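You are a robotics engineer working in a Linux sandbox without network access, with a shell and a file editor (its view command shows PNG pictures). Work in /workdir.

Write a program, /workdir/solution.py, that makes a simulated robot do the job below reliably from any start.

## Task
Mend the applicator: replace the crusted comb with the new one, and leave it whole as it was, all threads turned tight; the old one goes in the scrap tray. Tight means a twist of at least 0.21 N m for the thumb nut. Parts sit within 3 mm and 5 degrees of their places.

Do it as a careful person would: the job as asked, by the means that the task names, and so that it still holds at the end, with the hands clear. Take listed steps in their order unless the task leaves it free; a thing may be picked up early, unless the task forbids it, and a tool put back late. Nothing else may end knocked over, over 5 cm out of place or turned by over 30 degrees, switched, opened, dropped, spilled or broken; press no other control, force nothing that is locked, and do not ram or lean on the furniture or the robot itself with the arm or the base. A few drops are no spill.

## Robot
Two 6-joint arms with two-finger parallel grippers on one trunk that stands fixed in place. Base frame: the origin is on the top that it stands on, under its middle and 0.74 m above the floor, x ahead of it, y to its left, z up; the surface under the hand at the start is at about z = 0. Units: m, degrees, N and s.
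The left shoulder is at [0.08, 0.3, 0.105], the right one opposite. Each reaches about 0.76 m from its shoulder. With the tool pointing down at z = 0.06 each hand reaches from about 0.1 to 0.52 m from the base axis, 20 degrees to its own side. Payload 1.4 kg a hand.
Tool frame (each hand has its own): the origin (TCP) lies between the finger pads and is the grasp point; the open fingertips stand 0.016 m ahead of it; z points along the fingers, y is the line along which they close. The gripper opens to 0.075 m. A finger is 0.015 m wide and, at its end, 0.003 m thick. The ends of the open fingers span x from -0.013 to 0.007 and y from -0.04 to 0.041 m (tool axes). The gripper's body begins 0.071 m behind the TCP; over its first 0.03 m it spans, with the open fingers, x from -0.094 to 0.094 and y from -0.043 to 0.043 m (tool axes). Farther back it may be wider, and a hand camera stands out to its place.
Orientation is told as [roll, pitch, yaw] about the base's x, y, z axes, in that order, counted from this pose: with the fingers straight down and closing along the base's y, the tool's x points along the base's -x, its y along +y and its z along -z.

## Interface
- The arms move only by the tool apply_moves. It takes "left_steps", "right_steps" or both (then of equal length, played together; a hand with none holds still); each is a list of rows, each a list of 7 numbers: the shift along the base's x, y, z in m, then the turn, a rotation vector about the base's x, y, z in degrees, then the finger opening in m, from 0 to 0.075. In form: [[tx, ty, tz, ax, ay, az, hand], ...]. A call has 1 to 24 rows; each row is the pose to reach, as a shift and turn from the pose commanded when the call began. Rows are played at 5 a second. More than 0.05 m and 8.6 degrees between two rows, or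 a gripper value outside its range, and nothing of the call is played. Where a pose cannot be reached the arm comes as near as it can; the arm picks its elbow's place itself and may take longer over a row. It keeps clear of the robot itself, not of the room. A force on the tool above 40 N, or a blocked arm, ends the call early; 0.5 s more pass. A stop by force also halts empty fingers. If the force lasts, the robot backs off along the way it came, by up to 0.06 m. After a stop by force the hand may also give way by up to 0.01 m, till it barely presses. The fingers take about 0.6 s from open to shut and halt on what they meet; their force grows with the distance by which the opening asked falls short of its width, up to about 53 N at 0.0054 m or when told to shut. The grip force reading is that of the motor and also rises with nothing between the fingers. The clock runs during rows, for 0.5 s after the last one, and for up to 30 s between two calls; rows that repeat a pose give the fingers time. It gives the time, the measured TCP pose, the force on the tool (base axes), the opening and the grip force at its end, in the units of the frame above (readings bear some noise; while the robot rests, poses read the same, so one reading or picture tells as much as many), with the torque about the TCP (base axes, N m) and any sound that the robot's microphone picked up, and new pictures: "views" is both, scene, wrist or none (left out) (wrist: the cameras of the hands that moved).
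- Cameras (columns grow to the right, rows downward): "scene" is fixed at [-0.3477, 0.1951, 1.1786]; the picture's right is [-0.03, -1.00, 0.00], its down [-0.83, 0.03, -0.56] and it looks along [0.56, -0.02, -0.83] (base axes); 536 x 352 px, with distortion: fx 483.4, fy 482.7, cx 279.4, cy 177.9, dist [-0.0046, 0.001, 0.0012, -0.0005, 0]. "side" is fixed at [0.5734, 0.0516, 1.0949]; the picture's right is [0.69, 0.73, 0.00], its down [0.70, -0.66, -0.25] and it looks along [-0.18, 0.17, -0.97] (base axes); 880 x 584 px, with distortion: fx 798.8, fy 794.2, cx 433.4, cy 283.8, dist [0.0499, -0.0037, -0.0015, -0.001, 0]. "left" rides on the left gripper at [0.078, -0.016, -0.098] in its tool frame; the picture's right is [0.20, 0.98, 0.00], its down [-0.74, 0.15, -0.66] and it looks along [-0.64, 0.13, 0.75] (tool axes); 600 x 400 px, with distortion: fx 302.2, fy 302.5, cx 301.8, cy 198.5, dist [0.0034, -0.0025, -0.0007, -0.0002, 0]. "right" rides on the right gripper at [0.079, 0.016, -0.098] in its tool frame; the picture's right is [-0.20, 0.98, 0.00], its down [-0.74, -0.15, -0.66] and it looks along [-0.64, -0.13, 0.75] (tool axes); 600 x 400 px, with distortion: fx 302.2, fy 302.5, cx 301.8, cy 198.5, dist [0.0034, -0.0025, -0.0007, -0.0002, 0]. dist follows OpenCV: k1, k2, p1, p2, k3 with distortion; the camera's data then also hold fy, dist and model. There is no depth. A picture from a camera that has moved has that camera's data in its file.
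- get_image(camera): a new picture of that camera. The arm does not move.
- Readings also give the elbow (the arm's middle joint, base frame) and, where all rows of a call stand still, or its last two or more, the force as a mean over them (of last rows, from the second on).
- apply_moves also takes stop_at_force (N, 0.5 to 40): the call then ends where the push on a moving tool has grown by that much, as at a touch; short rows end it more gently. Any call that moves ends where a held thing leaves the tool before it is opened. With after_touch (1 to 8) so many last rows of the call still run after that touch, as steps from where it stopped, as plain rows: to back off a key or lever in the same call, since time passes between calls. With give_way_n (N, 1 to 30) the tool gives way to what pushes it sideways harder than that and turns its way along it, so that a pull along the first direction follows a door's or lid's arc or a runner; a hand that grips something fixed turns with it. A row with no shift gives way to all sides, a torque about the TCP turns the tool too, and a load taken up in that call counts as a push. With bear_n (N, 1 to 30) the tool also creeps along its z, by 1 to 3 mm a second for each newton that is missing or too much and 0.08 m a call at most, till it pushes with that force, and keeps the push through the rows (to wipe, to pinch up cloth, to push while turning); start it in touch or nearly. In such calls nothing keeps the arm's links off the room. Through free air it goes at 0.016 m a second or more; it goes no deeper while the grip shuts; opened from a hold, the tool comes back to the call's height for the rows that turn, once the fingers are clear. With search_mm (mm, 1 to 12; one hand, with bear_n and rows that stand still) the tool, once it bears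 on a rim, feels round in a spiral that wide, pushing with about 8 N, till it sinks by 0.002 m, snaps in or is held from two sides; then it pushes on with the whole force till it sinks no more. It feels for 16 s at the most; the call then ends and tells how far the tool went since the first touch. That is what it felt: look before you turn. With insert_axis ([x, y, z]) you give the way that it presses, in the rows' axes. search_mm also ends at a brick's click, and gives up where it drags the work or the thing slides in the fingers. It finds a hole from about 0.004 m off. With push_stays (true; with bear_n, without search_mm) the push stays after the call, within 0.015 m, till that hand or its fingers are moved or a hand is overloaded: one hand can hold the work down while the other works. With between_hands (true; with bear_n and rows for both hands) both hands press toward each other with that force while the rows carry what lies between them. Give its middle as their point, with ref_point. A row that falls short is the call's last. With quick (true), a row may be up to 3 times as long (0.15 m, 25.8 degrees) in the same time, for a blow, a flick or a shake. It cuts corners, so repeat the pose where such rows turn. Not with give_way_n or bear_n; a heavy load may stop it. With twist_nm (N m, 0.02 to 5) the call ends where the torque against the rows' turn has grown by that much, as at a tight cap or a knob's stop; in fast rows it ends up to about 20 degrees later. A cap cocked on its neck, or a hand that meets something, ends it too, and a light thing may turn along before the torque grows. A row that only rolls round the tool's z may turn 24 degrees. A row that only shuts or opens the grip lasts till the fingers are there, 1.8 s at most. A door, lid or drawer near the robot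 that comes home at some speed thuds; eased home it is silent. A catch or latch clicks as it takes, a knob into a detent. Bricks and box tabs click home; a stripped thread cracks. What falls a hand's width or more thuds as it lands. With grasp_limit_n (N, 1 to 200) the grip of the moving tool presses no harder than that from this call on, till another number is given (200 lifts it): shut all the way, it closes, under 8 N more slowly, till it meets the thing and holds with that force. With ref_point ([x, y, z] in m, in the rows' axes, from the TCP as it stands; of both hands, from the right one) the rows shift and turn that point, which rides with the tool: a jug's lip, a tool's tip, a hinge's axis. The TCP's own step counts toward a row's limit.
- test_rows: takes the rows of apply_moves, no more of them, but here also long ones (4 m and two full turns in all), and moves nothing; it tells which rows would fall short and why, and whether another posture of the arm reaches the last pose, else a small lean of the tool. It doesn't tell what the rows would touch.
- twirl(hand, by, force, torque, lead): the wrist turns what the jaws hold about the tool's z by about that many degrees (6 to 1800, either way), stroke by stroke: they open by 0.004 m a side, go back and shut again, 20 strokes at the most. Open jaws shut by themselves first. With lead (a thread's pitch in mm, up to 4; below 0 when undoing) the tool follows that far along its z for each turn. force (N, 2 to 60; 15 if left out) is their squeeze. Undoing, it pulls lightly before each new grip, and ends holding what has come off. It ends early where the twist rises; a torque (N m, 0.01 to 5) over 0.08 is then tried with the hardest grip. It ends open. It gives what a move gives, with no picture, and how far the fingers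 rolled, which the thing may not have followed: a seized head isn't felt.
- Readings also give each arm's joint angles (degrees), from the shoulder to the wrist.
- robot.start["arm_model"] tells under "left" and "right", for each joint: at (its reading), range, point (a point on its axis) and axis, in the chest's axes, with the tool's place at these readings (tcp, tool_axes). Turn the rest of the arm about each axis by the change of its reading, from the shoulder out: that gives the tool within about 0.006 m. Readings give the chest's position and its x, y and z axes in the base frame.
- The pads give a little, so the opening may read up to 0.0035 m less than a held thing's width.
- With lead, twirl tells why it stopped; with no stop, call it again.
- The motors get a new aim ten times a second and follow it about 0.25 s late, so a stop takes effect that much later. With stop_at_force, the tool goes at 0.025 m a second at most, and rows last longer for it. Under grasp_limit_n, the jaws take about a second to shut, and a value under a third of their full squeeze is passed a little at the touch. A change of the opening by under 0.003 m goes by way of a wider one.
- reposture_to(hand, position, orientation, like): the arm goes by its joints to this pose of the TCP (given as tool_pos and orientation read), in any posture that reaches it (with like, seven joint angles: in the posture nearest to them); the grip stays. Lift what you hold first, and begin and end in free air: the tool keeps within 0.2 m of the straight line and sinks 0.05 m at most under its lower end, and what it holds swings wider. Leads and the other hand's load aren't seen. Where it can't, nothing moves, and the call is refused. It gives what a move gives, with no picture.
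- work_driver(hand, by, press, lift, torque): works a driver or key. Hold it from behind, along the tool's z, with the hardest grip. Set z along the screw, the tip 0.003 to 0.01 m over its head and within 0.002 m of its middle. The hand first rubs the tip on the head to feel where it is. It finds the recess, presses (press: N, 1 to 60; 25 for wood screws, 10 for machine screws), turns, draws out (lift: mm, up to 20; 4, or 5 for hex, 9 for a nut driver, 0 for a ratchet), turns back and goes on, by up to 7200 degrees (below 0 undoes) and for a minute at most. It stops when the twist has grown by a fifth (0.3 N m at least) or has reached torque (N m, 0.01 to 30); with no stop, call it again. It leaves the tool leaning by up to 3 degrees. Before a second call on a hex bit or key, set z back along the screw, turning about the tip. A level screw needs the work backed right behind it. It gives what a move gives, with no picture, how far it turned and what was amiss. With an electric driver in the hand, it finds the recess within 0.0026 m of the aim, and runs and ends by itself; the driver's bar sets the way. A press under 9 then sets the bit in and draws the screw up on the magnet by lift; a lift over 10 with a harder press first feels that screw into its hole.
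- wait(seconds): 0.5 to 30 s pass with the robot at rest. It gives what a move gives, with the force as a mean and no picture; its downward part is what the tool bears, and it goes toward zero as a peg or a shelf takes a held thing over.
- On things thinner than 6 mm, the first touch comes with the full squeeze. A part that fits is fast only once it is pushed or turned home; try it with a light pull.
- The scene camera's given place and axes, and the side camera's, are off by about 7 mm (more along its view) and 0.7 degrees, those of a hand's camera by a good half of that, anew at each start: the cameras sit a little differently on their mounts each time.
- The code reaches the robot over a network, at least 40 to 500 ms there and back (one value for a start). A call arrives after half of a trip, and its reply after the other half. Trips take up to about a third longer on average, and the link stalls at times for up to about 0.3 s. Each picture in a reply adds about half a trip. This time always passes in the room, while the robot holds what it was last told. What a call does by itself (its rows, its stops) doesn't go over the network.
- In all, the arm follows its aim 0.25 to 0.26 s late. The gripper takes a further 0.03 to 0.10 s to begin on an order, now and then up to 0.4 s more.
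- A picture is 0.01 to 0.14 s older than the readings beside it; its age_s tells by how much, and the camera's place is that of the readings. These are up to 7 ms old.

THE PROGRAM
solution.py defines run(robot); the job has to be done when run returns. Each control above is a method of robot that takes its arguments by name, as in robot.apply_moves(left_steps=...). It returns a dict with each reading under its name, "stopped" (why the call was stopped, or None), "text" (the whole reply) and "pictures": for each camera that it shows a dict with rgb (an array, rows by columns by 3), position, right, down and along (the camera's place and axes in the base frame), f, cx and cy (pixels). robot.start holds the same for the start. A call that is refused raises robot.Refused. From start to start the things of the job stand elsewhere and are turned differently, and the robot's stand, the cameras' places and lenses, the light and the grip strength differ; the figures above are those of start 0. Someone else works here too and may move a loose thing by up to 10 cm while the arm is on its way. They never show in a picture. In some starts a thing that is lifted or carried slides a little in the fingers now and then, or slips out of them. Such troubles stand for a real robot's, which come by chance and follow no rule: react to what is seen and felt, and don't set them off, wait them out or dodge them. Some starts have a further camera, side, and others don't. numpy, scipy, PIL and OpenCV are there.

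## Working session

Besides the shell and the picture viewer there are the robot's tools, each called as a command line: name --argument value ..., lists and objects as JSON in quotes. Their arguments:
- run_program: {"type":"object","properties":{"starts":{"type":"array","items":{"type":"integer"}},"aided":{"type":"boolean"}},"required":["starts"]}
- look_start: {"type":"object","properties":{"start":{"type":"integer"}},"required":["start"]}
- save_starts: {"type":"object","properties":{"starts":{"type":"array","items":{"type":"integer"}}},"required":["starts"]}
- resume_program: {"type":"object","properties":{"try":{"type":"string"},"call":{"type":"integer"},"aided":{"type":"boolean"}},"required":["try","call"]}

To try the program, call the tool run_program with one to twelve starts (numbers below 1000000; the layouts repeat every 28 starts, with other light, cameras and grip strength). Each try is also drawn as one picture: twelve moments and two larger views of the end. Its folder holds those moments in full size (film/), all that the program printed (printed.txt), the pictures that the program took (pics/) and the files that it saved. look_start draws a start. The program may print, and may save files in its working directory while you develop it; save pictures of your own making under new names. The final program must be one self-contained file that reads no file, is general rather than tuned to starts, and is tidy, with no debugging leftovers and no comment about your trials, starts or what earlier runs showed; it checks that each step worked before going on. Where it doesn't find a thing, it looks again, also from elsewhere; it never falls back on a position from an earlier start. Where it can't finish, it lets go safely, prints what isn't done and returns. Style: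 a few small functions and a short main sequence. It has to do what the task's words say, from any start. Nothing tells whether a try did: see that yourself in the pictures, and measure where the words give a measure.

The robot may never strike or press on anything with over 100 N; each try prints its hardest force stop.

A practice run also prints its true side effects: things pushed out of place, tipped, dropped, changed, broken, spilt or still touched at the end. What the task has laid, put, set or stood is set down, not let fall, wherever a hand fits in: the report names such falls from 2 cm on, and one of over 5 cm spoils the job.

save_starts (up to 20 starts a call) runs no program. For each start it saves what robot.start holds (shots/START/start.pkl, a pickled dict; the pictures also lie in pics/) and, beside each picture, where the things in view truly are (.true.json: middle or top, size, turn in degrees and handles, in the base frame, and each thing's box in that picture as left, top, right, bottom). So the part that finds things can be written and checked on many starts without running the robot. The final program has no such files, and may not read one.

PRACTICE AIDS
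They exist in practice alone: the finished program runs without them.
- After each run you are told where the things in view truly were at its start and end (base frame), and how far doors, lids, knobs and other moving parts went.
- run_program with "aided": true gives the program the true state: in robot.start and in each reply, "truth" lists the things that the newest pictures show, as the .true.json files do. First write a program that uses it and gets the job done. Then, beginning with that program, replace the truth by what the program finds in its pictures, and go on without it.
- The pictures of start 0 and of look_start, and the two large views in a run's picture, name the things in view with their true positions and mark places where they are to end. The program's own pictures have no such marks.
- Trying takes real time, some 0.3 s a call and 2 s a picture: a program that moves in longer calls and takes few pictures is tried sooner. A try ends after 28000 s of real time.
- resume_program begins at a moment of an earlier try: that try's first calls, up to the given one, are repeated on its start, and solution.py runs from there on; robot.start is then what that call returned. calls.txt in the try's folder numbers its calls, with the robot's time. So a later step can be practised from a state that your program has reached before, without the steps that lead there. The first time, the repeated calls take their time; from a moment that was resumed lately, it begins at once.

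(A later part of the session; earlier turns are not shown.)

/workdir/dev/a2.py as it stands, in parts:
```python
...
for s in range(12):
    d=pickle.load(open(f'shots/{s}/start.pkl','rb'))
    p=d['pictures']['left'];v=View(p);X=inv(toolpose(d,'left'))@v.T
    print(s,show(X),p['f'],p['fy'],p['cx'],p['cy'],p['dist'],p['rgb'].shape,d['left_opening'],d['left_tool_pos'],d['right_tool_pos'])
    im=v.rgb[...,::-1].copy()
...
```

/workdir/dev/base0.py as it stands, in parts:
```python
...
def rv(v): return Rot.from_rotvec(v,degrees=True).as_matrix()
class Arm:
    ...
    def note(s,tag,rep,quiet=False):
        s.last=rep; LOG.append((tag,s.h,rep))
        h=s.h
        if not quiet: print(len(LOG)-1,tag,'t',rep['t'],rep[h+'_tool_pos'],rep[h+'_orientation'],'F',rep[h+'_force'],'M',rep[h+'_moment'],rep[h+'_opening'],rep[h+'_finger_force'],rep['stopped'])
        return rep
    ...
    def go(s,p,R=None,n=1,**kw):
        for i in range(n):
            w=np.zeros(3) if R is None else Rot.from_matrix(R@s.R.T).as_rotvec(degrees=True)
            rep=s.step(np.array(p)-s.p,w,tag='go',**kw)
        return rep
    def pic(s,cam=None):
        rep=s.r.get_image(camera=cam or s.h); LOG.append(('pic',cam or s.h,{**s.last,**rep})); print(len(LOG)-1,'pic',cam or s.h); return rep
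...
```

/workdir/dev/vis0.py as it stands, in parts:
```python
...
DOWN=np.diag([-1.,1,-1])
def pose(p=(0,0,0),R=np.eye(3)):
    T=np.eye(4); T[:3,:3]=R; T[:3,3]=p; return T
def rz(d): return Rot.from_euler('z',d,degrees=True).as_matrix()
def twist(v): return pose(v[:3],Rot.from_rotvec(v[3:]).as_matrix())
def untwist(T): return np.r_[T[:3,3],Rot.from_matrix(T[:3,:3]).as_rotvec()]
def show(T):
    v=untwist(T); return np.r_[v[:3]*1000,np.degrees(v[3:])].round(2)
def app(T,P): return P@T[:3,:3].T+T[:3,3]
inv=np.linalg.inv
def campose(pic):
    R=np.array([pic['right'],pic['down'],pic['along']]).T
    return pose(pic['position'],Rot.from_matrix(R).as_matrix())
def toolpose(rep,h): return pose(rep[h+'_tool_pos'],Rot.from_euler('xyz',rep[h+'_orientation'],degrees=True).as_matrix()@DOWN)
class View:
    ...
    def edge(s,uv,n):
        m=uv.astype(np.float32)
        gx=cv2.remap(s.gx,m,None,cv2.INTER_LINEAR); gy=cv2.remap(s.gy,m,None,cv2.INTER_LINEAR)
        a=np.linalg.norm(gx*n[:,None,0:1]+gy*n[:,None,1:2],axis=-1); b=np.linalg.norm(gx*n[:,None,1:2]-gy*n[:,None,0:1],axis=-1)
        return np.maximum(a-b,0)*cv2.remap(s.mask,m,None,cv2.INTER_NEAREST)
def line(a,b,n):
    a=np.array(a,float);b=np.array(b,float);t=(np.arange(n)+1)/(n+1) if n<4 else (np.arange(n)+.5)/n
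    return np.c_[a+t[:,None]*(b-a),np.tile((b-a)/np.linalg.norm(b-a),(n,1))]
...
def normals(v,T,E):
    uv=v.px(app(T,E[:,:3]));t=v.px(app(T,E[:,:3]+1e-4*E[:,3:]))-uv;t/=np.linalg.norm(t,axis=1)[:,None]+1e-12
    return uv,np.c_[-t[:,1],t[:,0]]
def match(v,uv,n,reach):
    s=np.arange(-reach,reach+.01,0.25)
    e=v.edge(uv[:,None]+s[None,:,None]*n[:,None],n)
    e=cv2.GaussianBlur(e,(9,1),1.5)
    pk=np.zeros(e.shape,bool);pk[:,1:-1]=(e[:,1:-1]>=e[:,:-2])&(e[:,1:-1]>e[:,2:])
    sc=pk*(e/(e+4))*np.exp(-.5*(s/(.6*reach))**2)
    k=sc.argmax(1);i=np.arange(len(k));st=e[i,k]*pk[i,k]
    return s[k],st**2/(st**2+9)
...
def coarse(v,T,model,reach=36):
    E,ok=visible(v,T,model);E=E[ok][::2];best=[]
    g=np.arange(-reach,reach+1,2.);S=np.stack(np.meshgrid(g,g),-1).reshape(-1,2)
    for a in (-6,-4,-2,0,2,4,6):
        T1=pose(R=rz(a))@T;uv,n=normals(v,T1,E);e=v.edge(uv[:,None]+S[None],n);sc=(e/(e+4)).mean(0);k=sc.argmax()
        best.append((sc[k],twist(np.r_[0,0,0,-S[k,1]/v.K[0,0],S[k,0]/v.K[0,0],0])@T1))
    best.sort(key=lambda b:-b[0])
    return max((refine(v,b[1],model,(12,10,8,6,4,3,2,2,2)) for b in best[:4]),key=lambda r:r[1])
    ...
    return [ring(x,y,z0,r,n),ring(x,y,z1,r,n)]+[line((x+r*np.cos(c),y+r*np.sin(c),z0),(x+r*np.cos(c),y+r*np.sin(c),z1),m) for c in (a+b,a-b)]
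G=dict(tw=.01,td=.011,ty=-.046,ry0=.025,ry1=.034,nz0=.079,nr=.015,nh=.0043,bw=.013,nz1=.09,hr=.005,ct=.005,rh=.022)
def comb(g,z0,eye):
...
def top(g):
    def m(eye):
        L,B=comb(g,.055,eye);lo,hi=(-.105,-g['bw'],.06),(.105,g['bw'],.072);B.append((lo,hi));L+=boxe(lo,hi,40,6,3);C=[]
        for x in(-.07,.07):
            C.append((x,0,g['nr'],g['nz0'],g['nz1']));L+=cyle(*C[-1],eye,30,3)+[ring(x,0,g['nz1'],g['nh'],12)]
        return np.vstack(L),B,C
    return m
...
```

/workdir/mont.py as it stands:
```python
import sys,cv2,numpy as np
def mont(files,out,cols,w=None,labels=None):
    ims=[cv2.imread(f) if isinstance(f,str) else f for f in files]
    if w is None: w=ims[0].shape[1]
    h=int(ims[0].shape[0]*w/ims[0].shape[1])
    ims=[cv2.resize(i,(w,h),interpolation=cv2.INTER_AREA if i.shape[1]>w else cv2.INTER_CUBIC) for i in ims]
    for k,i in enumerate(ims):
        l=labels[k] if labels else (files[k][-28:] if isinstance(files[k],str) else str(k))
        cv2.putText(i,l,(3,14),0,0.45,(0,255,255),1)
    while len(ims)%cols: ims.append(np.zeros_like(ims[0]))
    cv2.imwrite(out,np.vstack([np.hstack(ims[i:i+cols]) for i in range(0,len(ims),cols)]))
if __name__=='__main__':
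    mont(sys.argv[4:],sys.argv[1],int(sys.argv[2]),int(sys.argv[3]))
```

run_program --starts '[0,1,7,19]' --aided true

```text
start 0: the program ran to its end; ended at 19 s after 24 calls; force stops 0; side effects: none; picture: runs/004_start0/film.png
truly, at the start (base frame, m): new comb middle [0.201, -0.023, 0.011], turned -119.0 degrees; clamp bar middle [0.403, 0.163, 0.066], turned -135.0 degrees; thumb nut middle [0.453, 0.212, 0.081], turned -135.0 degrees; thumb nut middle [0.354, 0.113, 0.081], turned -135.0 degrees; crusted comb middle [0.399, 0.167, 0.066], turned -135.0 degrees; comb scrap top [0.619, 0.4, 0.004], turned -135.0 degrees; duct tape middle [0.297, -0.438, 0.024], turned -135.0 degrees; applicator leaflet middle [0.527, -0.087, 0.133], turned -144.0 degrees; scrap tray middle [0.619, 0.4, 0.015], turned -135.0 degrees
truly, at the end (base frame, m): new comb middle [0.201, -0.023, 0.011], turned -119.0 degrees; clamp bar middle [0.403, 0.163, 0.066], turned -135.0 degrees; thumb nut middle [0.453, 0.212, 0.081], turned -135.0 degrees; thumb nut middle [0.354, 0.113, 0.081], turned -135.0 degrees; crusted comb middle [0.399, 0.167, 0.066], turned -135.0 degrees; comb scrap top [0.619, 0.4, 0.004], turned -135.0 degrees; duct tape middle [0.297, -0.438, 0.024], turned -135.0 degrees; applicator leaflet middle [0.481, -0.05, 0.133], turned -158.0 degrees; scrap tray middle [0.619, 0.4, 0.015], turned -135.0 degrees
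0 step t 0.8 [0.3985, 0.2964, 0.1223] [-0.3, 0.9, 0.0] F [-0.3, -0.9, -0.4] M [0.0, -0.02, 0.01] 0.0747 0.0 None
1 go t 2.6 [0.2704, 0.4008, 0.1492] [0.1, -0.2, 30.1] F [1.8, 0.8, 1.4] M [0.01, -0.02, 0.02] 0.0747 0.1 None
2 step t 3.7 [0.27, 0.4006, 0.1493] [0.1, -0.1, 30.0] F [1.1, 0.4, -0.8] M [0.04, -0.04, 0.02] 0.0747 0.1 None
3 pic left
4 step t 5.2 [0.2702, 0.4003, 0.1493] [0.1, -0.1, 30.0] F [0.9, -0.3, -0.8] M [0.0, -0.02, -0.02] 0.06 0.1 None
5 pic left
6 step t 6.8 [0.27, 0.4007, 0.1494] [0.1, -0.1, 30.0] F [1.1, -0.5, 0.6] M [0.02, -0.03, 0.02] 0.0451 0.0 None
7 pic left
8 step t 8.2 [0.2701, 0.4004, 0.1494] [0.1, -0.1, 30.0] F [0.6, 0.2, 0.2] M [0.01, -0.01, 0.0] 0.0262 0.0 None
9 pic left
10 step t 9.7 [0.27, 0.4004, 0.1495] [0.1, -0.2, 30.0] F [1.0, 1.0, 1.2] M [0.04, 0.02, 0.01] 0.01 0.1 None
11 pic left
12 step t 10.6 [0.3979, -0.2981, 0.1254] [0.5, 1.9, 0.3] F [0.6, 0.7, 0.3] M [0.03, 0.02, 0.0] 0.0749 0.0 None
13 go t 12.4 [0.2725, -0.219, 0.1483] [0.2, -0.6, 0.3] F [3.5, 0.0, 1.3] M [0.07, -0.05, 0.03] 0.0749 0.0 None
14 step t 13.6 [0.2725, -0.2189, 0.1482] [0.2, -0.5, 0.3] F [1.2, 0.2, 0.2] M [0.03, -0.04, -0.06] 0.0749 0.1 None
15 pic right
16 step t 14.9 [0.2714, -0.2192, 0.1486] [0.1, -0.2, -0.1] F [0.4, -0.7, 0.1] M [-0.03, -0.03, 0.01] 0.0601 0.1 None
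17 pic right
18 step t 16.2 [0.2705, -0.2196, 0.1486] [0.0, 0.0, 0.0] F [-0.3, 0.1, 0.6] M [-0.02, -0.02, -0.01] 0.0449 0.0 None
19 pic right
20 step t 17.7 [0.2703, -0.2196, 0.1486] [0.0, 0.0, 0.0] F [0.2, -0.5, -0.1] M [0.02, -0.02, 0.01] 0.0261 0.1 None
21 pic right
22 step t 19.2 [0.2703, -0.2196, 0.1486] [0.0, 0.0, 0.0] F [0.6, 0.8, -0.3] M [0.01, -0.02, -0.03] 0.0099 0.1 None
23 pic right

start 1: the program ran to its end; ended at 29 s after 24 calls; force stops 0; side effects: none; picture: runs/004_start1/film.png
truly, at the start (base frame, m): new comb middle [0.215, 0.008, 0.011], turned 156.0 degrees; clamp bar middle [0.403, 0.163, 0.066], turned -135.0 degrees; thumb nut middle [0.453, 0.212, 0.081], turned -135.0 degrees; thumb nut middle [0.354, 0.113, 0.081], turned -135.0 degrees; crusted comb middle [0.399, 0.167, 0.066], turned -135.0 degrees; comb scrap top [0.619, 0.4, 0.004], turned -135.0 degrees; duct tape middle [0.297, -0.438, 0.024], turned -135.0 degrees; scrap tray middle [0.619, 0.4, 0.015], turned -135.0 degrees; applicator leaflet middle [0.656, -0.034, 0.133], turned -137.0 degrees
truly, at the end (base frame, m): new comb middle [0.215, 0.008, 0.011], turned 156.0 degrees; clamp bar middle [0.403, 0.163, 0.066], turned -135.0 degrees; thumb nut middle [0.453, 0.212, 0.081], turned -135.0 degrees; thumb nut middle [0.354, 0.113, 0.081], turned -135.0 degrees; crusted comb middle [0.399, 0.167, 0.066], turned -135.0 degrees; comb scrap top [0.619, 0.4, 0.004], turned -135.0 degrees; duct tape middle [0.297, -0.438, 0.024], turned -135.0 degrees; scrap tray middle [0.619, 0.4, 0.015], turned -135.0 degrees; applicator leaflet middle [0.656, -0.034, 0.133], turned -137.0 degrees
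0 step t 0.9 [0.3979, 0.2958, 0.1124] [-0.5, 0.9, 0.0] F [0.0, 0.0, 0.3] M [-0.02, 0.02, -0.04] 0.0751 0.0 None
1 go t 3.0 [0.2722, 0.4007, 0.149] [0.1, -0.1, 30.2] F [2.2, 0.5, 0.6] M [0.05, 0.02, 0.03] 0.0751 0.0 None
2 step t 4.5 [0.2709, 0.4006, 0.1482] [0.1, 0.1, 30.1] F [1.6, 1.2, 0.3] M [-0.01, 0.01, 0.04] 0.0751 0.1 None
3 pic left
4 step t 6.8 [0.271, 0.4003, 0.1483] [0.1, 0.1, 30.1] F [-0.2, 1.2, -0.2] M [0.0, -0.01, 0.0] 0.0601 0.1 None
5 pic left
6 step t 9.1 [0.2709, 0.4005, 0.1483] [0.1, 0.0, 30.0] F [1.4, 0.8, -0.2] M [0.0, -0.02, 0.0] 0.045 0.0 None
7 pic left
8 step t 11.3 [0.2708, 0.4005, 0.1483] [0.1, 0.0, 30.0] F [0.3, 0.7, 0.3] M [0.02, 0.02, 0.01] 0.0262 0.0 None
9 pic left
10 step t 14.0 [0.2708, 0.4004, 0.1484] [0.1, 0.0, 30.0] F [0.8, 0.7, 0.9] M [-0.02, 0.0, -0.02] 0.0101 0.1 None
11 pic left
12 step t 15.7 [0.398, -0.2963, 0.1188] [0.4, 1.8, 0.2] F [1.3, 0.3, 0.6] M [-0.01, 0.01, -0.01] 0.075 0.0 None
13 go t 17.8 [0.2735, -0.2195, 0.1493] [0.3, -0.1, -0.1] F [4.1, 3.1, 2.7] M [-0.08, 0.05, 0.02] 0.075 0.0 None
14 step t 19.3 [0.2722, -0.2193, 0.1496] [0.2, -0.1, -0.1] F [1.5, 0.2, 0.0] M [0.02, 0.01, 0.06] 0.075 0.0 None
15 pic right
16 step t 21.6 [0.2721, -0.2193, 0.1495] [0.3, -0.1, -0.1] F [1.0, 1.1, 0.1] M [-0.02, 0.02, 0.01] 0.06 0.0 None
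17 pic right
18 step t 23.9 [0.2721, -0.2196, 0.1494] [0.3, -0.1, -0.1] F [-0.2, 0.1, 0.7] M [-0.01, 0.0, 0.02] 0.0449 0.1 None
19 pic right
20 step t 26.1 [0.272, -0.2195, 0.1494] [0.3, -0.1, -0.1] F [1.7, -0.3, 0.4] M [0.01, 0.0, 0.01] 0.026 0.1 None
21 pic right
22 step t 28.4 [0.272, -0.2194, 0.1494] [0.3, -0.1, -0.1] F [-0.3, 0.0, 1.1] M [0.0, -0.01, 0.01] 0.0098 0.1 None
23 pic right

start 7: the program ran to its end; ended at 28 s after 24 calls; force stops 0; side effects: none; picture: runs/004_start7/film.png
truly, at the start (base frame, m): new comb middle [0.227, -0.117, 0.011], turned 150.0 degrees; clamp bar middle [0.32, 0.2, 0.066], turned -90.0 degrees; thumb nut middle [0.32, 0.27, 0.081], turned -90.0 degrees; thumb nut middle [0.32, 0.13, 0.081], turned -90.0 degrees; crusted comb middle [0.314, 0.2, 0.066], turned -90.0 degrees; comb scrap top [0.305, 0.52, 0.004], turned -90.0 degrees; scrap tray middle [0.305, 0.52, 0.015], turned -90.0 degrees; applicator leaflet middle [0.61, 0.104, 0.133], turned -83.0 degrees; duct tape middle [0.67, -0.3, 0.024], turned -90.0 degrees
truly, at the end (base frame, m): new comb middle [0.227, -0.117, 0.011], turned 150.0 degrees; clamp bar middle [0.32, 0.2, 0.066], turned -90.0 degrees; thumb nut middle [0.32, 0.27, 0.081], turned -90.0 degrees; thumb nut middle [0.32, 0.13, 0.081], turned -90.0 degrees; crusted comb middle [0.314, 0.2, 0.066], turned -90.0 degrees; comb scrap top [0.305, 0.52, 0.004], turned -90.0 degrees; scrap tray middle [0.305, 0.52, 0.015], turned -90.0 degrees; duct tape middle [0.67, -0.3, 0.024], turned -90.0 degrees; applicator leaflet middle [0.61, 0.104, 0.133], turned -83.0 degrees
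0 step t 0.9 [0.398, 0.2959, 0.1119] [-0.3, 0.9, 0.0] F [1.1, -0.1, 0.0] M [0.02, -0.01, -0.01] 0.0751 0.1 None
1 go t 3.0 [0.2717, 0.4033, 0.1501] [0.2, -0.3, 30.3] F [0.9, 0.3, 0.6] M [-0.01, 0.01, 0.05] 0.0751 0.1 None
2 step t 4.4 [0.2719, 0.403, 0.15] [0.1, -0.3, 30.2] F [0.9, 0.7, 0.3] M [0.02, -0.03, 0.06] 0.0751 0.0 None
3 pic left
4 step t 6.6 [0.271, 0.4024, 0.1508] [0.1, 0.0, 30.3] F [-0.4, 0.2, 0.2] M [0.02, 0.0, -0.01] 0.0598 0.0 None
5 pic left
6 step t 8.8 [0.2707, 0.4024, 0.1505] [0.1, 0.0, 30.2] F [1.9, -0.9, 1.6] M [-0.02, 0.01, -0.02] 0.0449 0.0 None
7 pic left
8 step t 11.0 [0.2707, 0.4022, 0.1505] [0.1, 0.1, 30.2] F [-0.6, 0.2, -0.6] M [0.04, -0.06, 0.0] 0.0261 0.0 None
9 pic left
10 step t 13.1 [0.2707, 0.4022, 0.1506] [0.1, 0.1, 30.2] F [-0.5, -0.2, 0.0] M [0.02, -0.03, 0.01] 0.0097 0.1 None
11 pic left
12 step t 14.7 [0.3987, -0.297, 0.1187] [0.3, 1.7, 0.8] F [-0.6, -1.0, -0.6] M [0.0, 0.01, 0.04] 0.0751 0.0 None
13 go t 16.8 [0.2711, -0.2204, 0.15] [0.3, -0.2, -0.1] F [5.0, -0.3, 1.9] M [0.03, -0.06, 0.01] 0.0751 0.0 None
14 step t 18.2 [0.2716, -0.2203, 0.1498] [0.3, -0.2, -0.1] F [1.8, -0.3, 0.7] M [0.08, -0.02, 0.02] 0.0751 0.1 None
15 pic right
16 step t 20.6 [0.2711, -0.2204, 0.1498] [0.3, -0.1, -0.1] F [0.7, -0.7, 0.1] M [0.0, -0.03, 0.0] 0.0598 0.1 None
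17 pic right
18 step t 22.8 [0.2708, -0.2206, 0.1499] [0.2, 0.0, -0.1] F [1.0, 0.1, 0.5] M [0.03, -0.03, 0.03] 0.045 0.0 None
19 pic right
20 step t 24.9 [0.2709, -0.2206, 0.15] [0.3, 0.0, -0.2] F [1.2, -0.2, 1.6] M [0.04, -0.02, -0.04] 0.0263 0.0 None
21 pic right
22 step t 27.1 [0.2701, -0.2207, 0.1498] [0.1, 0.1, -0.2] F [0.0, 0.8, 0.2] M [0.04, 0.0, 0.01] 0.0096 0.1 None
23 pic right

start 19: the program ran to its end; ended at 20 s after 24 calls; force stops 0; side effects: none; picture: runs/004_start19/film.png
truly, at the start (base frame, m): new comb middle [0.215, -0.131, 0.011], turned -6.0 degrees; clamp bar middle [0.368, 0.127, 0.066], turned -135.0 degrees; thumb nut middle [0.417, 0.177, 0.081], turned -135.0 degrees; thumb nut middle [0.318, 0.078, 0.081], turned -135.0 degrees; crusted comb middle [0.363, 0.132, 0.066], turned -135.0 degrees; comb scrap top [0.583, 0.364, 0.004], turned -135.0 degrees; scrap tray middle [0.583, 0.364, 0.015], turned -135.0 degrees; applicator leaflet middle [0.618, -0.073, 0.133], turned -129.0 degrees; duct tape middle [0.262, -0.474, 0.024], turned -135.0 degrees
truly, at the end (base frame, m): new comb middle [0.215, -0.131, 0.011], turned -6.0 degrees; clamp bar middle [0.368, 0.127, 0.066], turned -135.0 degrees; thumb nut middle [0.417, 0.177, 0.081], turned -135.0 degrees; thumb nut middle [0.318, 0.078, 0.081], turned -135.0 degrees; crusted comb middle [0.363, 0.132, 0.066], turned -135.0 degrees; comb scrap top [0.583, 0.364, 0.004], turned -135.0 degrees; duct tape middle [0.262, -0.474, 0.024], turned -135.0 degrees; scrap tray middle [0.583, 0.364, 0.015], turned -135.0 degrees; applicator leaflet middle [0.618, -0.073, 0.133], turned -129.0 degrees
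0 step t 0.8 [0.397, 0.2961, 0.1129] [-0.3, 1.2, -0.1] F [-0.1, 0.4, 0.3] M [-0.03, -0.03, 0.01] 0.0751 0.0 None
1 go t 2.6 [0.2715, 0.4021, 0.1488] [-0.1, -0.3, 30.3] F [2.0, 0.7, 0.4] M [0.02, -0.04, 0.04] 0.0751 0.0 None
2 step t 3.8 [0.2711, 0.4019, 0.1488] [0.0, -0.2, 30.2] F [0.8, 0.1, -0.2] M [0.01, -0.02, 0.01] 0.0751 0.1 None
3 pic left
4 step t 5.3 [0.2711, 0.4019, 0.149] [0.0, -0.3, 30.2] F [0.9, 0.3, 0.2] M [0.0, -0.03, -0.02] 0.0599 0.1 None
5 pic left
6 step t 6.8 [0.2711, 0.4019, 0.1491] [0.0, -0.3, 30.2] F [0.8, -0.4, 0.0] M [0.02, -0.02, -0.03] 0.0451 0.1 None
7 pic left
8 step t 8.3 [0.2701, 0.4012, 0.1497] [0.0, -0.1, 30.2] F [0.6, 1.1, 0.7] M [-0.04, -0.01, -0.03] 0.0262 0.0 None
9 pic left
10 step t 10.1 [0.2701, 0.4013, 0.1496] [0.0, -0.1, 30.2] F [0.0, -0.4, -0.3] M [0.0, 0.0, 0.02] 0.01 0.0 None
11 pic left
12 step t 11.0 [0.3888, -0.2204, 0.12] [0.0, 1.8, -0.1] F [0.3, -0.4, 0.9] M [-0.02, 0.0, 0.0] 0.0748 0.1 None
13 go t 12.6 [0.2713, -0.2193, 0.1495] [0.2, -0.1, 0.1] F [4.2, 0.0, 2.3] M [0.0, 0.03, 0.05] 0.0748 0.1 None
14 step t 13.8 [0.2711, -0.2194, 0.1495] [0.2, 0.0, 0.1] F [0.1, 0.1, 0.7] M [0.0, -0.01, 0.04] 0.0748 0.0 None
15 pic right
16 step t 15.3 [0.2709, -0.2191, 0.1498] [0.1, -0.1, 0.2] F [0.7, -1.0, 1.1] M [0.03, 0.02, 0.03] 0.0601 0.0 None
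17 pic right
18 step t 16.8 [0.2703, -0.2198, 0.1497] [0.2, -0.1, 0.2] F [2.3, -0.5, 1.1] M [-0.02, 0.0, -0.02] 0.0452 0.1 None
19 pic right
20 step t 18.4 [0.2703, -0.2197, 0.1497] [0.2, -0.1, 0.2] F [0.7, 0.0, 0.9] M [0.01, 0.0, 0.0] 0.0262 0.0 None
21 pic right
22 step t 19.9 [0.2702, -0.2197, 0.1497] [0.2, -0.1, 0.2] F [1.7, -0.1, 0.9] M [-0.01, -0.01, 0.0] 0.01 0.0 None
23 pic right
```

```bash
cd /workdir; ls runs/004_start0/film; python3 mont.py tmp/m1.png 3 536 $(ls runs/004_start0/film/* | sed -n '6,8p') $(ls runs/004_start7/pics/*left.png | sed -n '2p;5p;6p') $(ls runs/004_start7/pics/*right.png | sed -n '2p;4p;6p')
```

```text
00_0s.png
01_0s.png
02_5s.png
03_5s.png
04_5s.png
05_11s.png
06_11s.png
07_16s.png
08_16s.png
09_16s.png
10_19s.png
11_19s.png
```

View /workdir/tmp/m1.png

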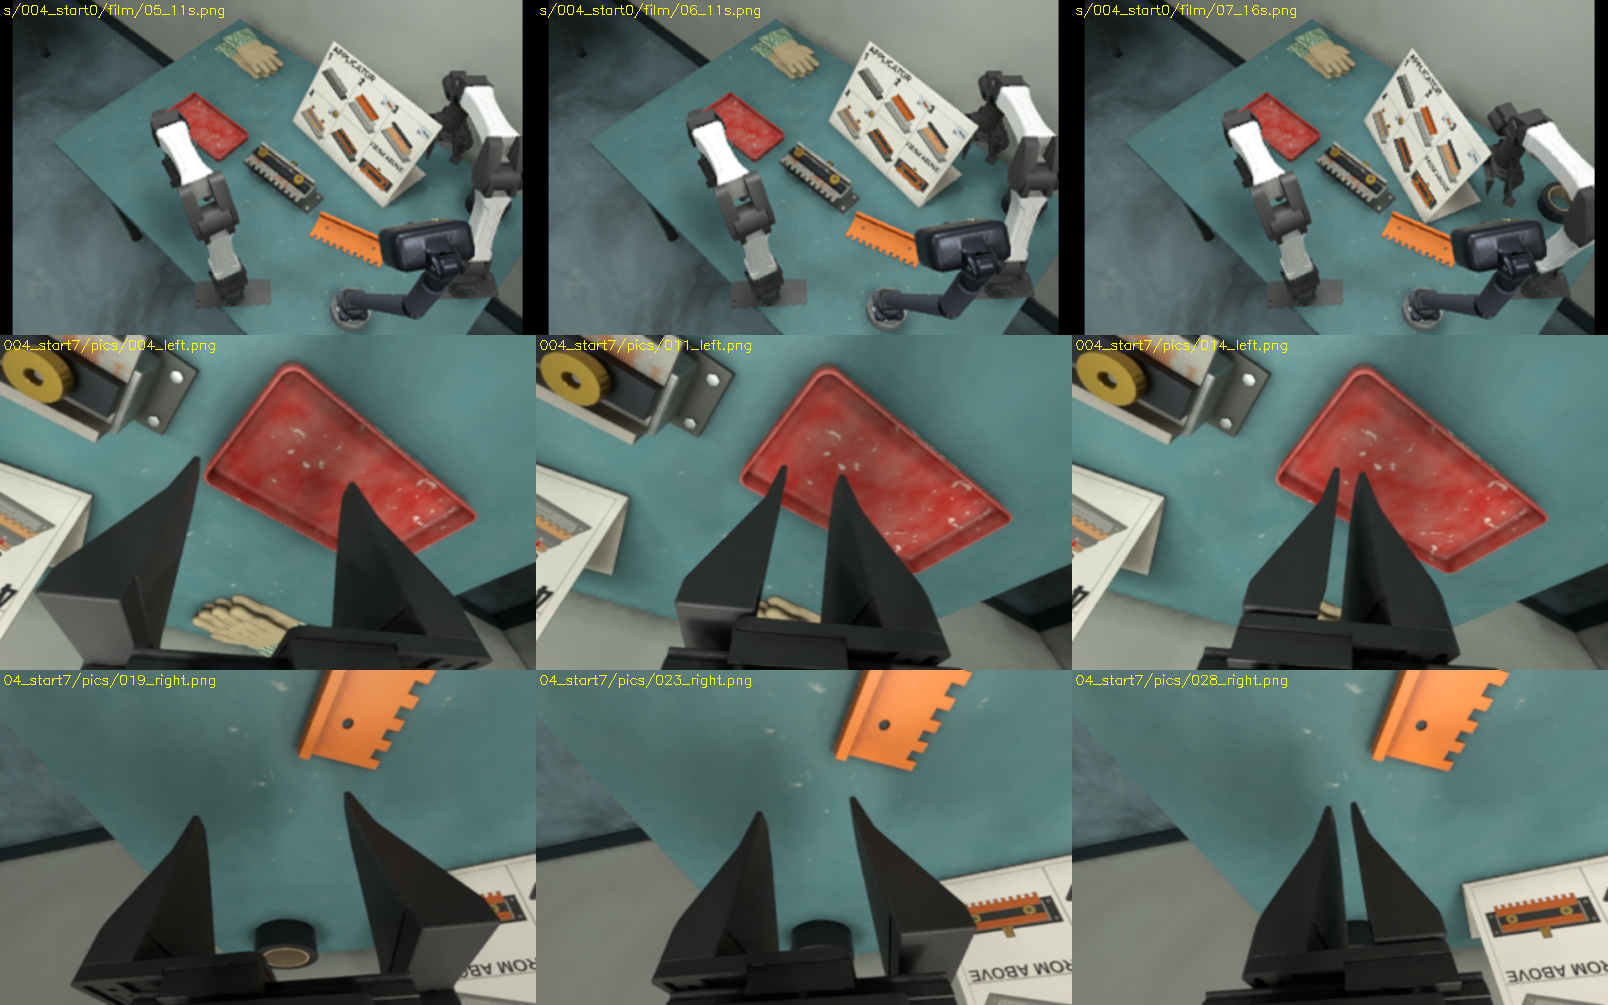

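```bash
cd /workdir; cat > dev/a3.py <<'E'
import sys;sys.path.insert(0,'dev');sys.path.insert(0,'.')
from vis0 import *
LOG=pickle.load(open('runs/004_start0/log.pkl','rb'))
v=View(LOG[3][2]['pictures']['left'])
im=(255*(v.rgb[...,::-1]/255.)**.6).astype(np.uint8)[130:400,40:520];k=3
im=cv2.resize(im,None,fx=k,fy=k,interpolation=cv2.INTER_CUBIC)
for x in range(40,520,20):
    cv2.putText(im,str(x),((x-40)*k-8,10),0,.35,(0,255,255),1)
    for y in range(140,400,20):
        cv2.circle(im,((x-40)*k+1,(y-130)*k+1),1,(0,0,255),-1);cv2.putText(im,str(y),(0,(y-130)*k+3),0,.35,(0,255,255),1)
cv2.imwrite('tmp/m1.png',im)
E
python3 dev/a3.py
```

```text
(no output)
```

View /workdir/tmp/m1.png

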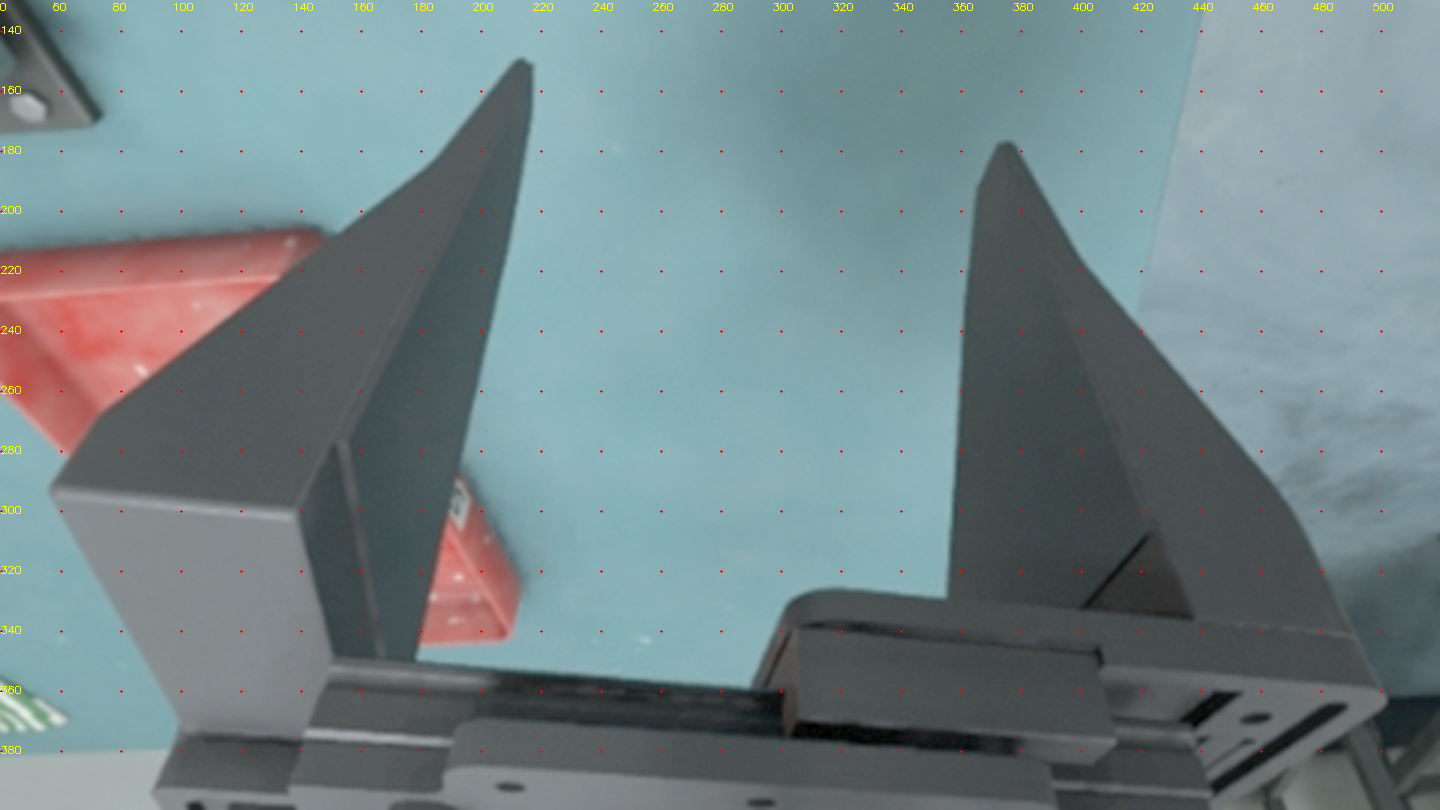

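```bash
cd /workdir; cat > dev/a4.py <<'E'
import sys;sys.path.insert(0,'dev');sys.path.insert(0,'.')
from vis0 import *
from mont import mont
import scipy.sparse as sp
np.set_printoptions(suppress=True,linewidth=160)
obs=[];Xs={'left':[],'right':[]}
class Lite(View):
    def __init__(s,p):
        super().__init__(p)
for s in range(40):
    d=pickle.load(open(f'shots/{s}/start.pkl','rb'))
    for h in Xs:
        p=d['pictures'][h];Xs[h].append(untwist(inv(toolpose(d,h))@campose(p)));obs.append(((s,h),p,.075))
for s in(0,1,7,19):
    for tag,h,rep in pickle.load(open(f'runs/004_start{s}/log.pkl','rb')):
        if tag=='pic' and rep[h+'_opening']>.04: obs.append(((s,h),rep['pictures'][h],round(rep[h+'_opening']/.005)*.005))
X0={h:twist(np.mean(Xs[h],0)) for h in Xs}
for h in X0: print(h,show(X0[h]))
ref=View(obs[0][1])
px=np.array([(100,371,.065),(56.5,293.5,.058),(74,267.5,.07),(184.5,183.5,.115),(211.5,149.5,.133),(217,150.5,.133),(216.7,165,.133),(179,348,.11),
 (355,328,.12),(365,195,.145),(372,177,.143),(377,177.5,.143),(400,216,.125),(468,296,.08),(490,341,.068)])
V=app(X0['left'],np.c_[(px[:,:2]-ref.K[:2,2])/302.3*px[:,2:],px[:,2]]);side=np.r_[[-1]*8,[1]*7];V[:,1]-=side*.0375
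segs=[(0,1,10),(1,2,8),(2,3,24),(3,4,12),(4,5,2),(5,6,4),(6,7,30),(8,9,26),(9,10,5),(10,11,2),(11,12,12),(12,13,20),(13,14,8)]
def pts(V,h,o):
    W=V.copy();W[:,1]+=side*o/2
    if h=='right':W[:,1]*=-1
    return np.vstack([line(W[a],W[b],n) for a,b,n in segs])
keys=sorted({o[0] for o in obs});D={k:np.zeros(6) for k in keys}
def T(k,d=None): return inv(X0[k[1]]@twist(D[k] if d is None else d))
def init():
  g=np.arange(-10,10.1,1.)/1000;S=np.stack(np.meshgrid(g,g,g*1.3),-1).reshape(-1,3)
  for k,p,o in obs[:80]:
    v=View(p);E=pts(V,k[1],o);T0=T(k,np.zeros(6));uv,n=normals(v,T0,E);P=app(T0,E[:,:3])
    v.gx=cv2.GaussianBlur(v.gx,(0,0),2);v.gy=cv2.GaussianBlur(v.gy,(0,0),2)
    e=v.edge(v.px(P[:,None]-S[None]),n);D[k]=np.r_[S[(e/(e+6)).mean(0).argmax()],0,0,0]
def step(reach,use):
    global V
    N=len(keys);rows=[];rhs=[]
    for k,p,o in obs:
        if o<use: continue
        v=View(p);E=pts(V,k[1],o);uv,n=normals(v,T(k),E);d,w=match(v,uv,n,reach);J=np.zeros((len(E),6*N+V.size));i=keys.index(k)
        for a in range(6):J[:,6*i+a]=((v.px(app(T(k,D[k]+np.eye(6)[a]*1e-6),E[:,:3]))-uv)*n).sum(1)/1e-6
        for a in range(V.size):J[:,6*N+a]=((v.px(app(T(k),pts(V+np.eye(V.size)[a].reshape(-1,3)*1e-6,k[1],o)[:,:3]))-uv)*n).sum(1)/1e-6
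        rows.append(sp.csr_matrix(J));rhs.append(np.c_[d,w])
    J=sp.vstack(rows);d,w=np.vstack(rhs).T;x=np.zeros(J.shape[1])
    pr=np.r_[np.tile(1/np.array([.003,.003,.004,.005,.005,.005])**2,N),np.full(V.size,1/.01**2)];cur=np.r_[np.concatenate([D[k] for k in keys]),np.zeros(V.size)]
    for _ in range(4):
        ww=w/(1+((d-J@x)/(reach/4))**2);x=np.linalg.solve((J.T@sp.diags(ww)@J).toarray()+np.diag(pr),J.T@(ww*d)-pr*cur)
    for i,k in enumerate(keys):D[k]=D[k]+x[6*i:6*i+6]
    V=V+x[6*N:].reshape(-1,3);r=d-J@x
    print(reach,'med res',np.median(abs(r)).round(3),'inl',(abs(r)<1).mean().round(3))
init()
for r,u in((6,.07),(4,.07),(4,.055)):step(r,u)
init()
for r,u in((5,.055),(4,.04),(3,.04),(2,.04),(2,.04),(2,.04)):step(r,u)
print((V*1000).round(2))
for h in Xs:
    M=np.array([show(twist(D[k])) for k in keys if k[1]==h]);print(h,M.mean(0).round(2),M.std(0).round(2),abs(M).max(0))
print(show(twist(D[0,'left'])))
pickle.dump((V,D,X0),open('tmp/fingers.pkl','wb'))
E
time python3 dev/a4.py
```

```text
left [ 78.53 -16.33 -98.03 -34.36 -27.95  74.71]
right [ 78.67  16.25 -97.83 -29.51 -36.24  96.83]
6 med res 0.175 inl 0.939
4 med res 0.135 inl 0.973
4 med res 0.148 inl 0.941
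5 med res 0.139 inl 0.979
4 med res 0.13 inl 0.981
3 med res 0.046 inl 0.979
2 med res 0.042 inl 0.979
2 med res 0.029 inl 0.979
2 med res 0.025 inl 0.981
[[-10.04 -24.54 -61.67]
 [  5.73 -24.86 -61.41]
 [  5.77 -24.79 -53.61]
 [  5.64  -7.29 -11.48]
 [  5.34  -2.39  16.81]
 [  2.98  -0.1   18.62]
 [-11.94   0.36   9.53]
 [-55.28  -2.36 -39.51]
 [-46.23   2.16 -29.42]
 [ -7.05   0.11  14.83]
 [  4.61   0.43  16.3 ]
 [  5.97   2.64  15.68]
 [  6.12   7.32 -11.58]
 [  5.68  23.18 -48.25]
 [  4.21  24.9  -67.68]]
left [ 0.04  0.23 -1.66  0.01  0.08 -0.01] [2.19 1.98 4.39 0.22 0.17 0.21] [4.8  5.07 9.   0.52 0.49 0.42]
right [ 0.04 -0.23  1.67 -0.01  0.08 -0.01] [1.99 2.09 4.32 0.18 0.15 0.18] [5.59 5.58 8.49 0.41 0.43 0.54]
[ 2.49 -0.64 -8.96  0.39  0.31  0.14]
real	0m36.970s
user	0m36.518s
sys	0m3.581s
```

```bash
cd /workdir; cat > dev/a5.py <<'E'
import sys;sys.path.insert(0,'dev');sys.path.insert(0,'.')
from vis0 import *
np.set_printoptions(suppress=True,linewidth=160)
V,D,X0=pickle.load(open('tmp/fingers.pkl','rb'));X=X0['left']@twist(D[0,'left'])
st=pickle.load(open('shots/0/start.pkl','rb'));M=st['arm_model']['left']
def fk(q):
    T=pose(st['chest position'])
    for i in (0,1,3,4,5,6):
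        R=Rot.from_rotvec(np.array(M['axis'][i])*(q[i]-M['at'][i]),degrees=True).as_matrix();p=np.array(M['point'][i]);T=T@pose(p-R@p,R)
    return T@pose(M['tcp'],np.array(M['tool_axes']).T)
data=[(r,C@inv(X)) for i,(r,C) in enumerate(pickle.load(open('tmp/true0.pkl','rb'))) if i!=9]
def res(o):
    return np.concatenate([show2(inv(fk(np.array(r['left_joint angles'])+o))@T) for r,T in data])
def show2(T): v=untwist(T);return np.r_[v[:3]*1000,np.degrees(v[3:])*2]
s=least_squares(res,np.zeros(7));print(s.x.round(2))
for (r,T),e in zip(data,s.fun.reshape(-1,6)):
    tool=toolpose(r,'left');print(r['left_joint angles'][-1],'fk-read',((fk(r['left_joint angles'])-tool)[:3,3]*1000).round(1),'true-read',((T-tool)[:3,3]*1000).round(1),show(T@inv(tool))[3:],'res',(e/[1,1,1,2,2,2]).round(1))
E
python3 dev/a5.py
```

```text
[  0.13   1.99 -11.33  -2.77   2.64   0.7   -1.91]
0.4 fk-read [ 0.  0. -0.] true-read [ 1.3 -1.5  2.6] [ 0.7   1.98 -2.28] res [-1.5 -4.1 -1.9 -0.   0.1  0.2]
-18.0 fk-read [-0.1 -0.2  0.2] true-read [1.  1.5 1.6] [ 1.31  2.09 -1.82] res [-1.4 -0.3 -1.7 -0.1  0.4 -0.2]
-20.9 fk-read [-0.1  0.1  0.3] true-read [1.7 1.5 0.3] [ 1.31  1.58 -2.24] res [-1.4  0.  -0.1  0.2  0.1  0.2]
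-11.2 fk-read [-0.2 -0.  -0.2] true-read [ 2.4  3.3 -0.3] [ 1.72  1.5  -2.1 ] res [0.1 1.5 0.8 0.1 0.3 0. ]
29.0 fk-read [-0.4 -0.3 -0.4] true-read [0.3 2.3 0.1] [ 1.54  1.66 -2.39] res [-0.3 -0.1 -0.1 -0.1  0.3  0.3]
-52.0 fk-read [-0.  -0.3 -0.2] true-read [ 2.7  2.6 -0.1] [ 1.84  1.41 -2.25] res [2.2 0.3 1.1 0.4 0.2 0.1]
-95.5 fk-read [0.  0.2 0.5] true-read [ 3.2  2.6 -0.8] [ 1.92  1.03 -2.04] res [ 2.6 -1.7  2.6  0.3  0.1 -0. ]
-106.6 fk-read [ 0.2 -0.3  0. ] true-read [1.9 1.5 0.1] [ 1.45  1.08 -1.95] res [ 1.1 -1.8  0.6 -0.1  0.2 -0.1]
-101.2 fk-read [-0.  -0.3 -0. ] true-read [ 1.4 -0.3  0.4] [ 1.06  1.24 -2.16] res [-0.2  0.2 -1.1 -0.4  0.1  0.1]
-33.1 fk-read [-0.1  0.1  0. ] true-read [0.9 0.  0.9] [ 1.21  1.71 -2.32] res [-2.5 -0.8 -1.8  0.1  0.1  0.4]
60.8 fk-read [-0.3 -0.   0. ] true-read [-0.7  1.3 -0. ] [ 1.06  1.8  -1.97] res [ 0.2 -1.1 -0.5 -0.   0.2 -0.1]
70.6 fk-read [-0.1  0.   0.1] true-read [-1.5  1.6 -0.1] [ 1.34  1.52 -2.28] res [ 1.2  0.4  0.5 -0.   0.2  0.2]
-11.2 fk-read [-0.3  0.1  0.1] true-read [2.9 3.8 0.1] [ 1.64  1.42 -2.  ] res [0.3 2.1 0.8 0.1 0.2 0. ]
```

```bash
cd /workdir; sed -i "s|ry0=.025,ry1=.034,nz0=.079,nr=.015|ry0=.024,ry1=.034,nz0=.079,nr=.0146|" dev/vis0.py
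cat > dev/exp0.py <<'E'
XL=twist(np.r_[.07853,-.01633,-.09803,np.radians([-34.36,-27.95,74.71])])@twist(np.r_[.00249,-.00064,-.00896,np.radians([.39,.31,.14])])
FV=np.array([[-10.04,-24.54,-61.67],[5.73,-24.86,-61.41],[5.77,-24.79,-53.61],[5.64,-7.29,-11.48],[5.34,-2.39,16.81],[2.98,-0.1,18.62],[-11.94,0.36,9.53],[-55.28,-2.36,-39.51],[-46.23,2.16,-29.42],[-7.05,0.11,14.83],[4.61,0.43,16.3],[5.97,2.64,15.68],[6.12,7.32,-11.58],[5.68,23.18,-48.25],[4.21,24.9,-67.68]])/1000
A=pose([0.40305,0.16263,0],rz(-135))
np.set_printoptions(suppress=True,linewidth=160)
def handview(rep):
    v=View(rep['pictures']['left']);o=rep['left_opening'];m=np.zeros_like(v.mask)
    for W,s in((FV[:8],-1),(FV[8:],1)):
        cv2.fillPoly(m,[v.px(app(inv(XL),W+[0,s*o/2,0])).round().astype(np.int32)],1)
    m[322:,60:520]=1
    v.mask[cv2.dilate(m,np.ones((11,11)))>0]=0
    return v
class Eye(Arm):
    dp=np.zeros(3);dR=rv([1.4,1.5,-2.1])
    def true(s): return pose(s.p+s.dp,s.dR@s.R)
    def see(s,model):
        s.pic();v=handview(LOG[-1][2]);T,q=coarse(v,inv(s.true()@XL)@A,model,12);tr=A@inv(T)@inv(XL)
        s.dp=tr[:3,3]-s.p;s.dR=tr[:3,:3]@s.R.T;print('  q %.2f'%q,show(pose(s.dp,s.dR)),'in A',show(inv(A)@tr@pose(R=DOWN)))
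    def aim(s,xyz,yaw,**kw):
        return s.go(app(A,np.array(xyz))-s.dp,s.dR.T@A[:3,:3]@rz(yaw)@DOWN,**kw)
    def twirl(s,**kw):
        rep=s.note('twirl',s.r.twirl(hand=s.h,**kw));print('  ',kw,{k:v for k,v in rep.items() if not k.startswith(('left_','right_','chest','text','truth'))},rep['left_joint angles']);return rep
E
cat > dev/e3.py <<'E'
def main(robot):
    L=Eye(robot,'left');L.step([0,0,.01])
    L.aim([.07,0,.125],60);L.see(top(G))
    L.aim([.07,0,.11],60,grip=.05,hold=2);L.see(top(G))
    L.aim([.07,0,.092],60,hold=2,speed=.01);L.aim([.07,0,.092],60,hold=2);L.see(top(G))
    rep=L.twirl(by=-360,lead=-1.25,force=30);print(rep['text']);L.see(top(G))
    for i in range(3):
        rep=L.twirl(by=-720,lead=-1.25);L.see(top(G));print([t for t in LOG[-1][2]['truth'] if t['name']=='thumb nut'][-1])
        if rep['left_opening']<.032:break
E
cat dev/vis0.py dev/base0.py dev/exp0.py dev/e3.py > solution.py
```

```text
(no output)
```

run_program --starts '[0]' --aided true

```text
start 0: the program ran to its end; ended at 256 s after 16 calls; force stops 0; side effects: comb nut1 is still touched; picture: runs/005_start0/film.png
truly, at the start (base frame, m): new comb middle [0.201, -0.023, 0.011], turned -119.0 degrees; clamp bar middle [0.403, 0.163, 0.066], turned -135.0 degrees; thumb nut middle [0.453, 0.212, 0.081], turned -135.0 degrees; thumb nut middle [0.354, 0.113, 0.081], turned -135.0 degrees; crusted comb middle [0.399, 0.167, 0.066], turned -135.0 degrees; comb scrap top [0.619, 0.4, 0.004], turned -135.0 degrees; duct tape middle [0.297, -0.438, 0.024], turned -135.0 degrees; applicator leaflet middle [0.527, -0.087, 0.133], turned -144.0 degrees; scrap tray middle [0.619, 0.4, 0.015], turned -135.0 degrees
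truly, at the end (base frame, m): new comb middle [0.201, -0.023, 0.011], turned -119.0 degrees; clamp bar middle [0.403, 0.163, 0.066], turned -135.0 degrees; thumb nut middle [0.453, 0.212, 0.081], turned -135.0 degrees; thumb nut middle [0.354, 0.113, 0.081], turned 4.0 degrees; crusted comb middle [0.399, 0.167, 0.066], turned -135.0 degrees; comb scrap top [0.619, 0.4, 0.004], turned -135.0 degrees; duct tape middle [0.297, -0.438, 0.024], turned -135.0 degrees; applicator leaflet middle [0.527, -0.087, 0.133], turned -144.0 degrees; scrap tray middle [0.619, 0.4, 0.015], turned -135.0 degrees
0.1146, 0.0938]
left_orientation: [2.5, 0.4, 91.9]
left_force: [-0.2, 2.1, 1.0]
left_mean force: [-0.52, -0.02, 0.79]
left_moment: [0.0, 0.04, 0.02]
left_opening: 0.0751
left_finger_force: 0.0
left_joint angles: [25.6, 12.2, 0.0, 98.2, 71.6, 88.5, 117.5]
left_elbow: [0.1282, 0.2695, 0.363]
right_tool_pos: [0.3978, -0.2981, 0.1254]
right_orientation: [0.5, 1.9, 0.3]
right_force: [0.1, -0.7, -0.4]
right_mean force: [0.16, 0.16, 0.07]
right_moment: [-0.02, 0.02, 0.0]
right_opening: 0.0749
right_finger_force: 0.1
right_joint angles: [0.1, 26.7, 0.0, 71.8, 83.4, 89.5, -0.2]
right_elbow: [0.1986, -0.297, 0.3419]
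chest position: [-0.0001, -0.0001, 0.105]
chest axes: [[1.0, 0.0, 0.0], [0.0, 1.0, 0.0], [0.0, 0.0, 1.0]]
fingers rolled: -142.0
strokes: 4
9 pic left
  q 0.74 [-1.7   0.73 -0.3   0.78  1.12 -2.21] in A [  74.7    -7.81   93.5     1.28   -4.45 -135.24]
10 twirl t 151.4 [0.3499, 0.1174, 0.0951] [3.2, 0.6, 92.9] F [-1.7, 0.6, 0.2] M [0.02, 0.01, -0.03] 0.0745 0.0 None
   {'by': -720, 'lead': -1.25} {'stopped': None, 't': 151.4, 'fingers rolled': -3.0, 'strokes': 3, 'pictures': {}} [24.7, 12.9, 0.0, 97.1, 72.4, 88.0, 117.5]
11 pic left
  q 0.75 [-1.88  0.36 -0.28  0.57  0.89 -2.3 ] in A [  70.64   -7.19   94.82    2.01   -4.78 -134.33]
{'name': 'thumb nut', 'centre': [0.354, 0.113, 0.081], 'size': [0.03, 0.03, 0.018], 'yaw': 5.0, 'tilt': 0, 'foot_top_z': [0.072, 0.09]}
12 twirl t 215.1 [0.3554, 0.1132, 0.0961] [0.3, 1.7, 80.3] F [0.4, 0.5, 0.6] M [0.0, 0.01, -0.03] 0.0748 0.0 None
   {'by': -720, 'lead': -1.25} {'stopped': None, 't': 215.1, 'fingers rolled': -2.0, 'strokes': 2, 'pictures': {}} [24.5, 14.0, 0.0, 95.7, 70.2, 88.3, 104.7]
13 pic left
  q 0.74 [-0.54  2.3  -0.65  1.02  0.98 -1.95] in A [  67.4    -0.75   95.45    1.67   -1.52 -146.63]
{'name': 'thumb nut', 'centre': [0.354, 0.113, 0.081], 'size': [0.03, 0.03, 0.018], 'yaw': 5.0, 'tilt': 0, 'foot_top_z': [0.072, 0.09]}
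14 twirl t 255.8 [0.3551, 0.122, 0.0952] [1.6, 1.4, 94.1] F [0.1, 0.2, 0.0] M [0.02, -0.06, 0.04] 0.0278 11.1 the arm has no room for the strokes
   {'by': -720, 'lead': -1.25} {'stopped': 'the arm has no room for the strokes', 't': 255.8, 'fingers rolled': -3.0, 'strokes': 3, 'pictures': {}} [23.6, 11.8, 0.0, 98.6, 70.4, 88.0, 117.7]
15 pic left
  q 0.81 [-1.05  0.66 -0.96  0.68  0.9  -2.1 ] in A [  62.91   -6.38   94.24    2.02   -2.52 -132.97]
{'name': 'thumb nut', 'centre': [0.354, 0.113, 0.081], 'size': [0.03, 0.03, 0.018], 'yaw': 4.0, 'tilt': 0, 'foot_top_z': [0.072, 0.09]}
```

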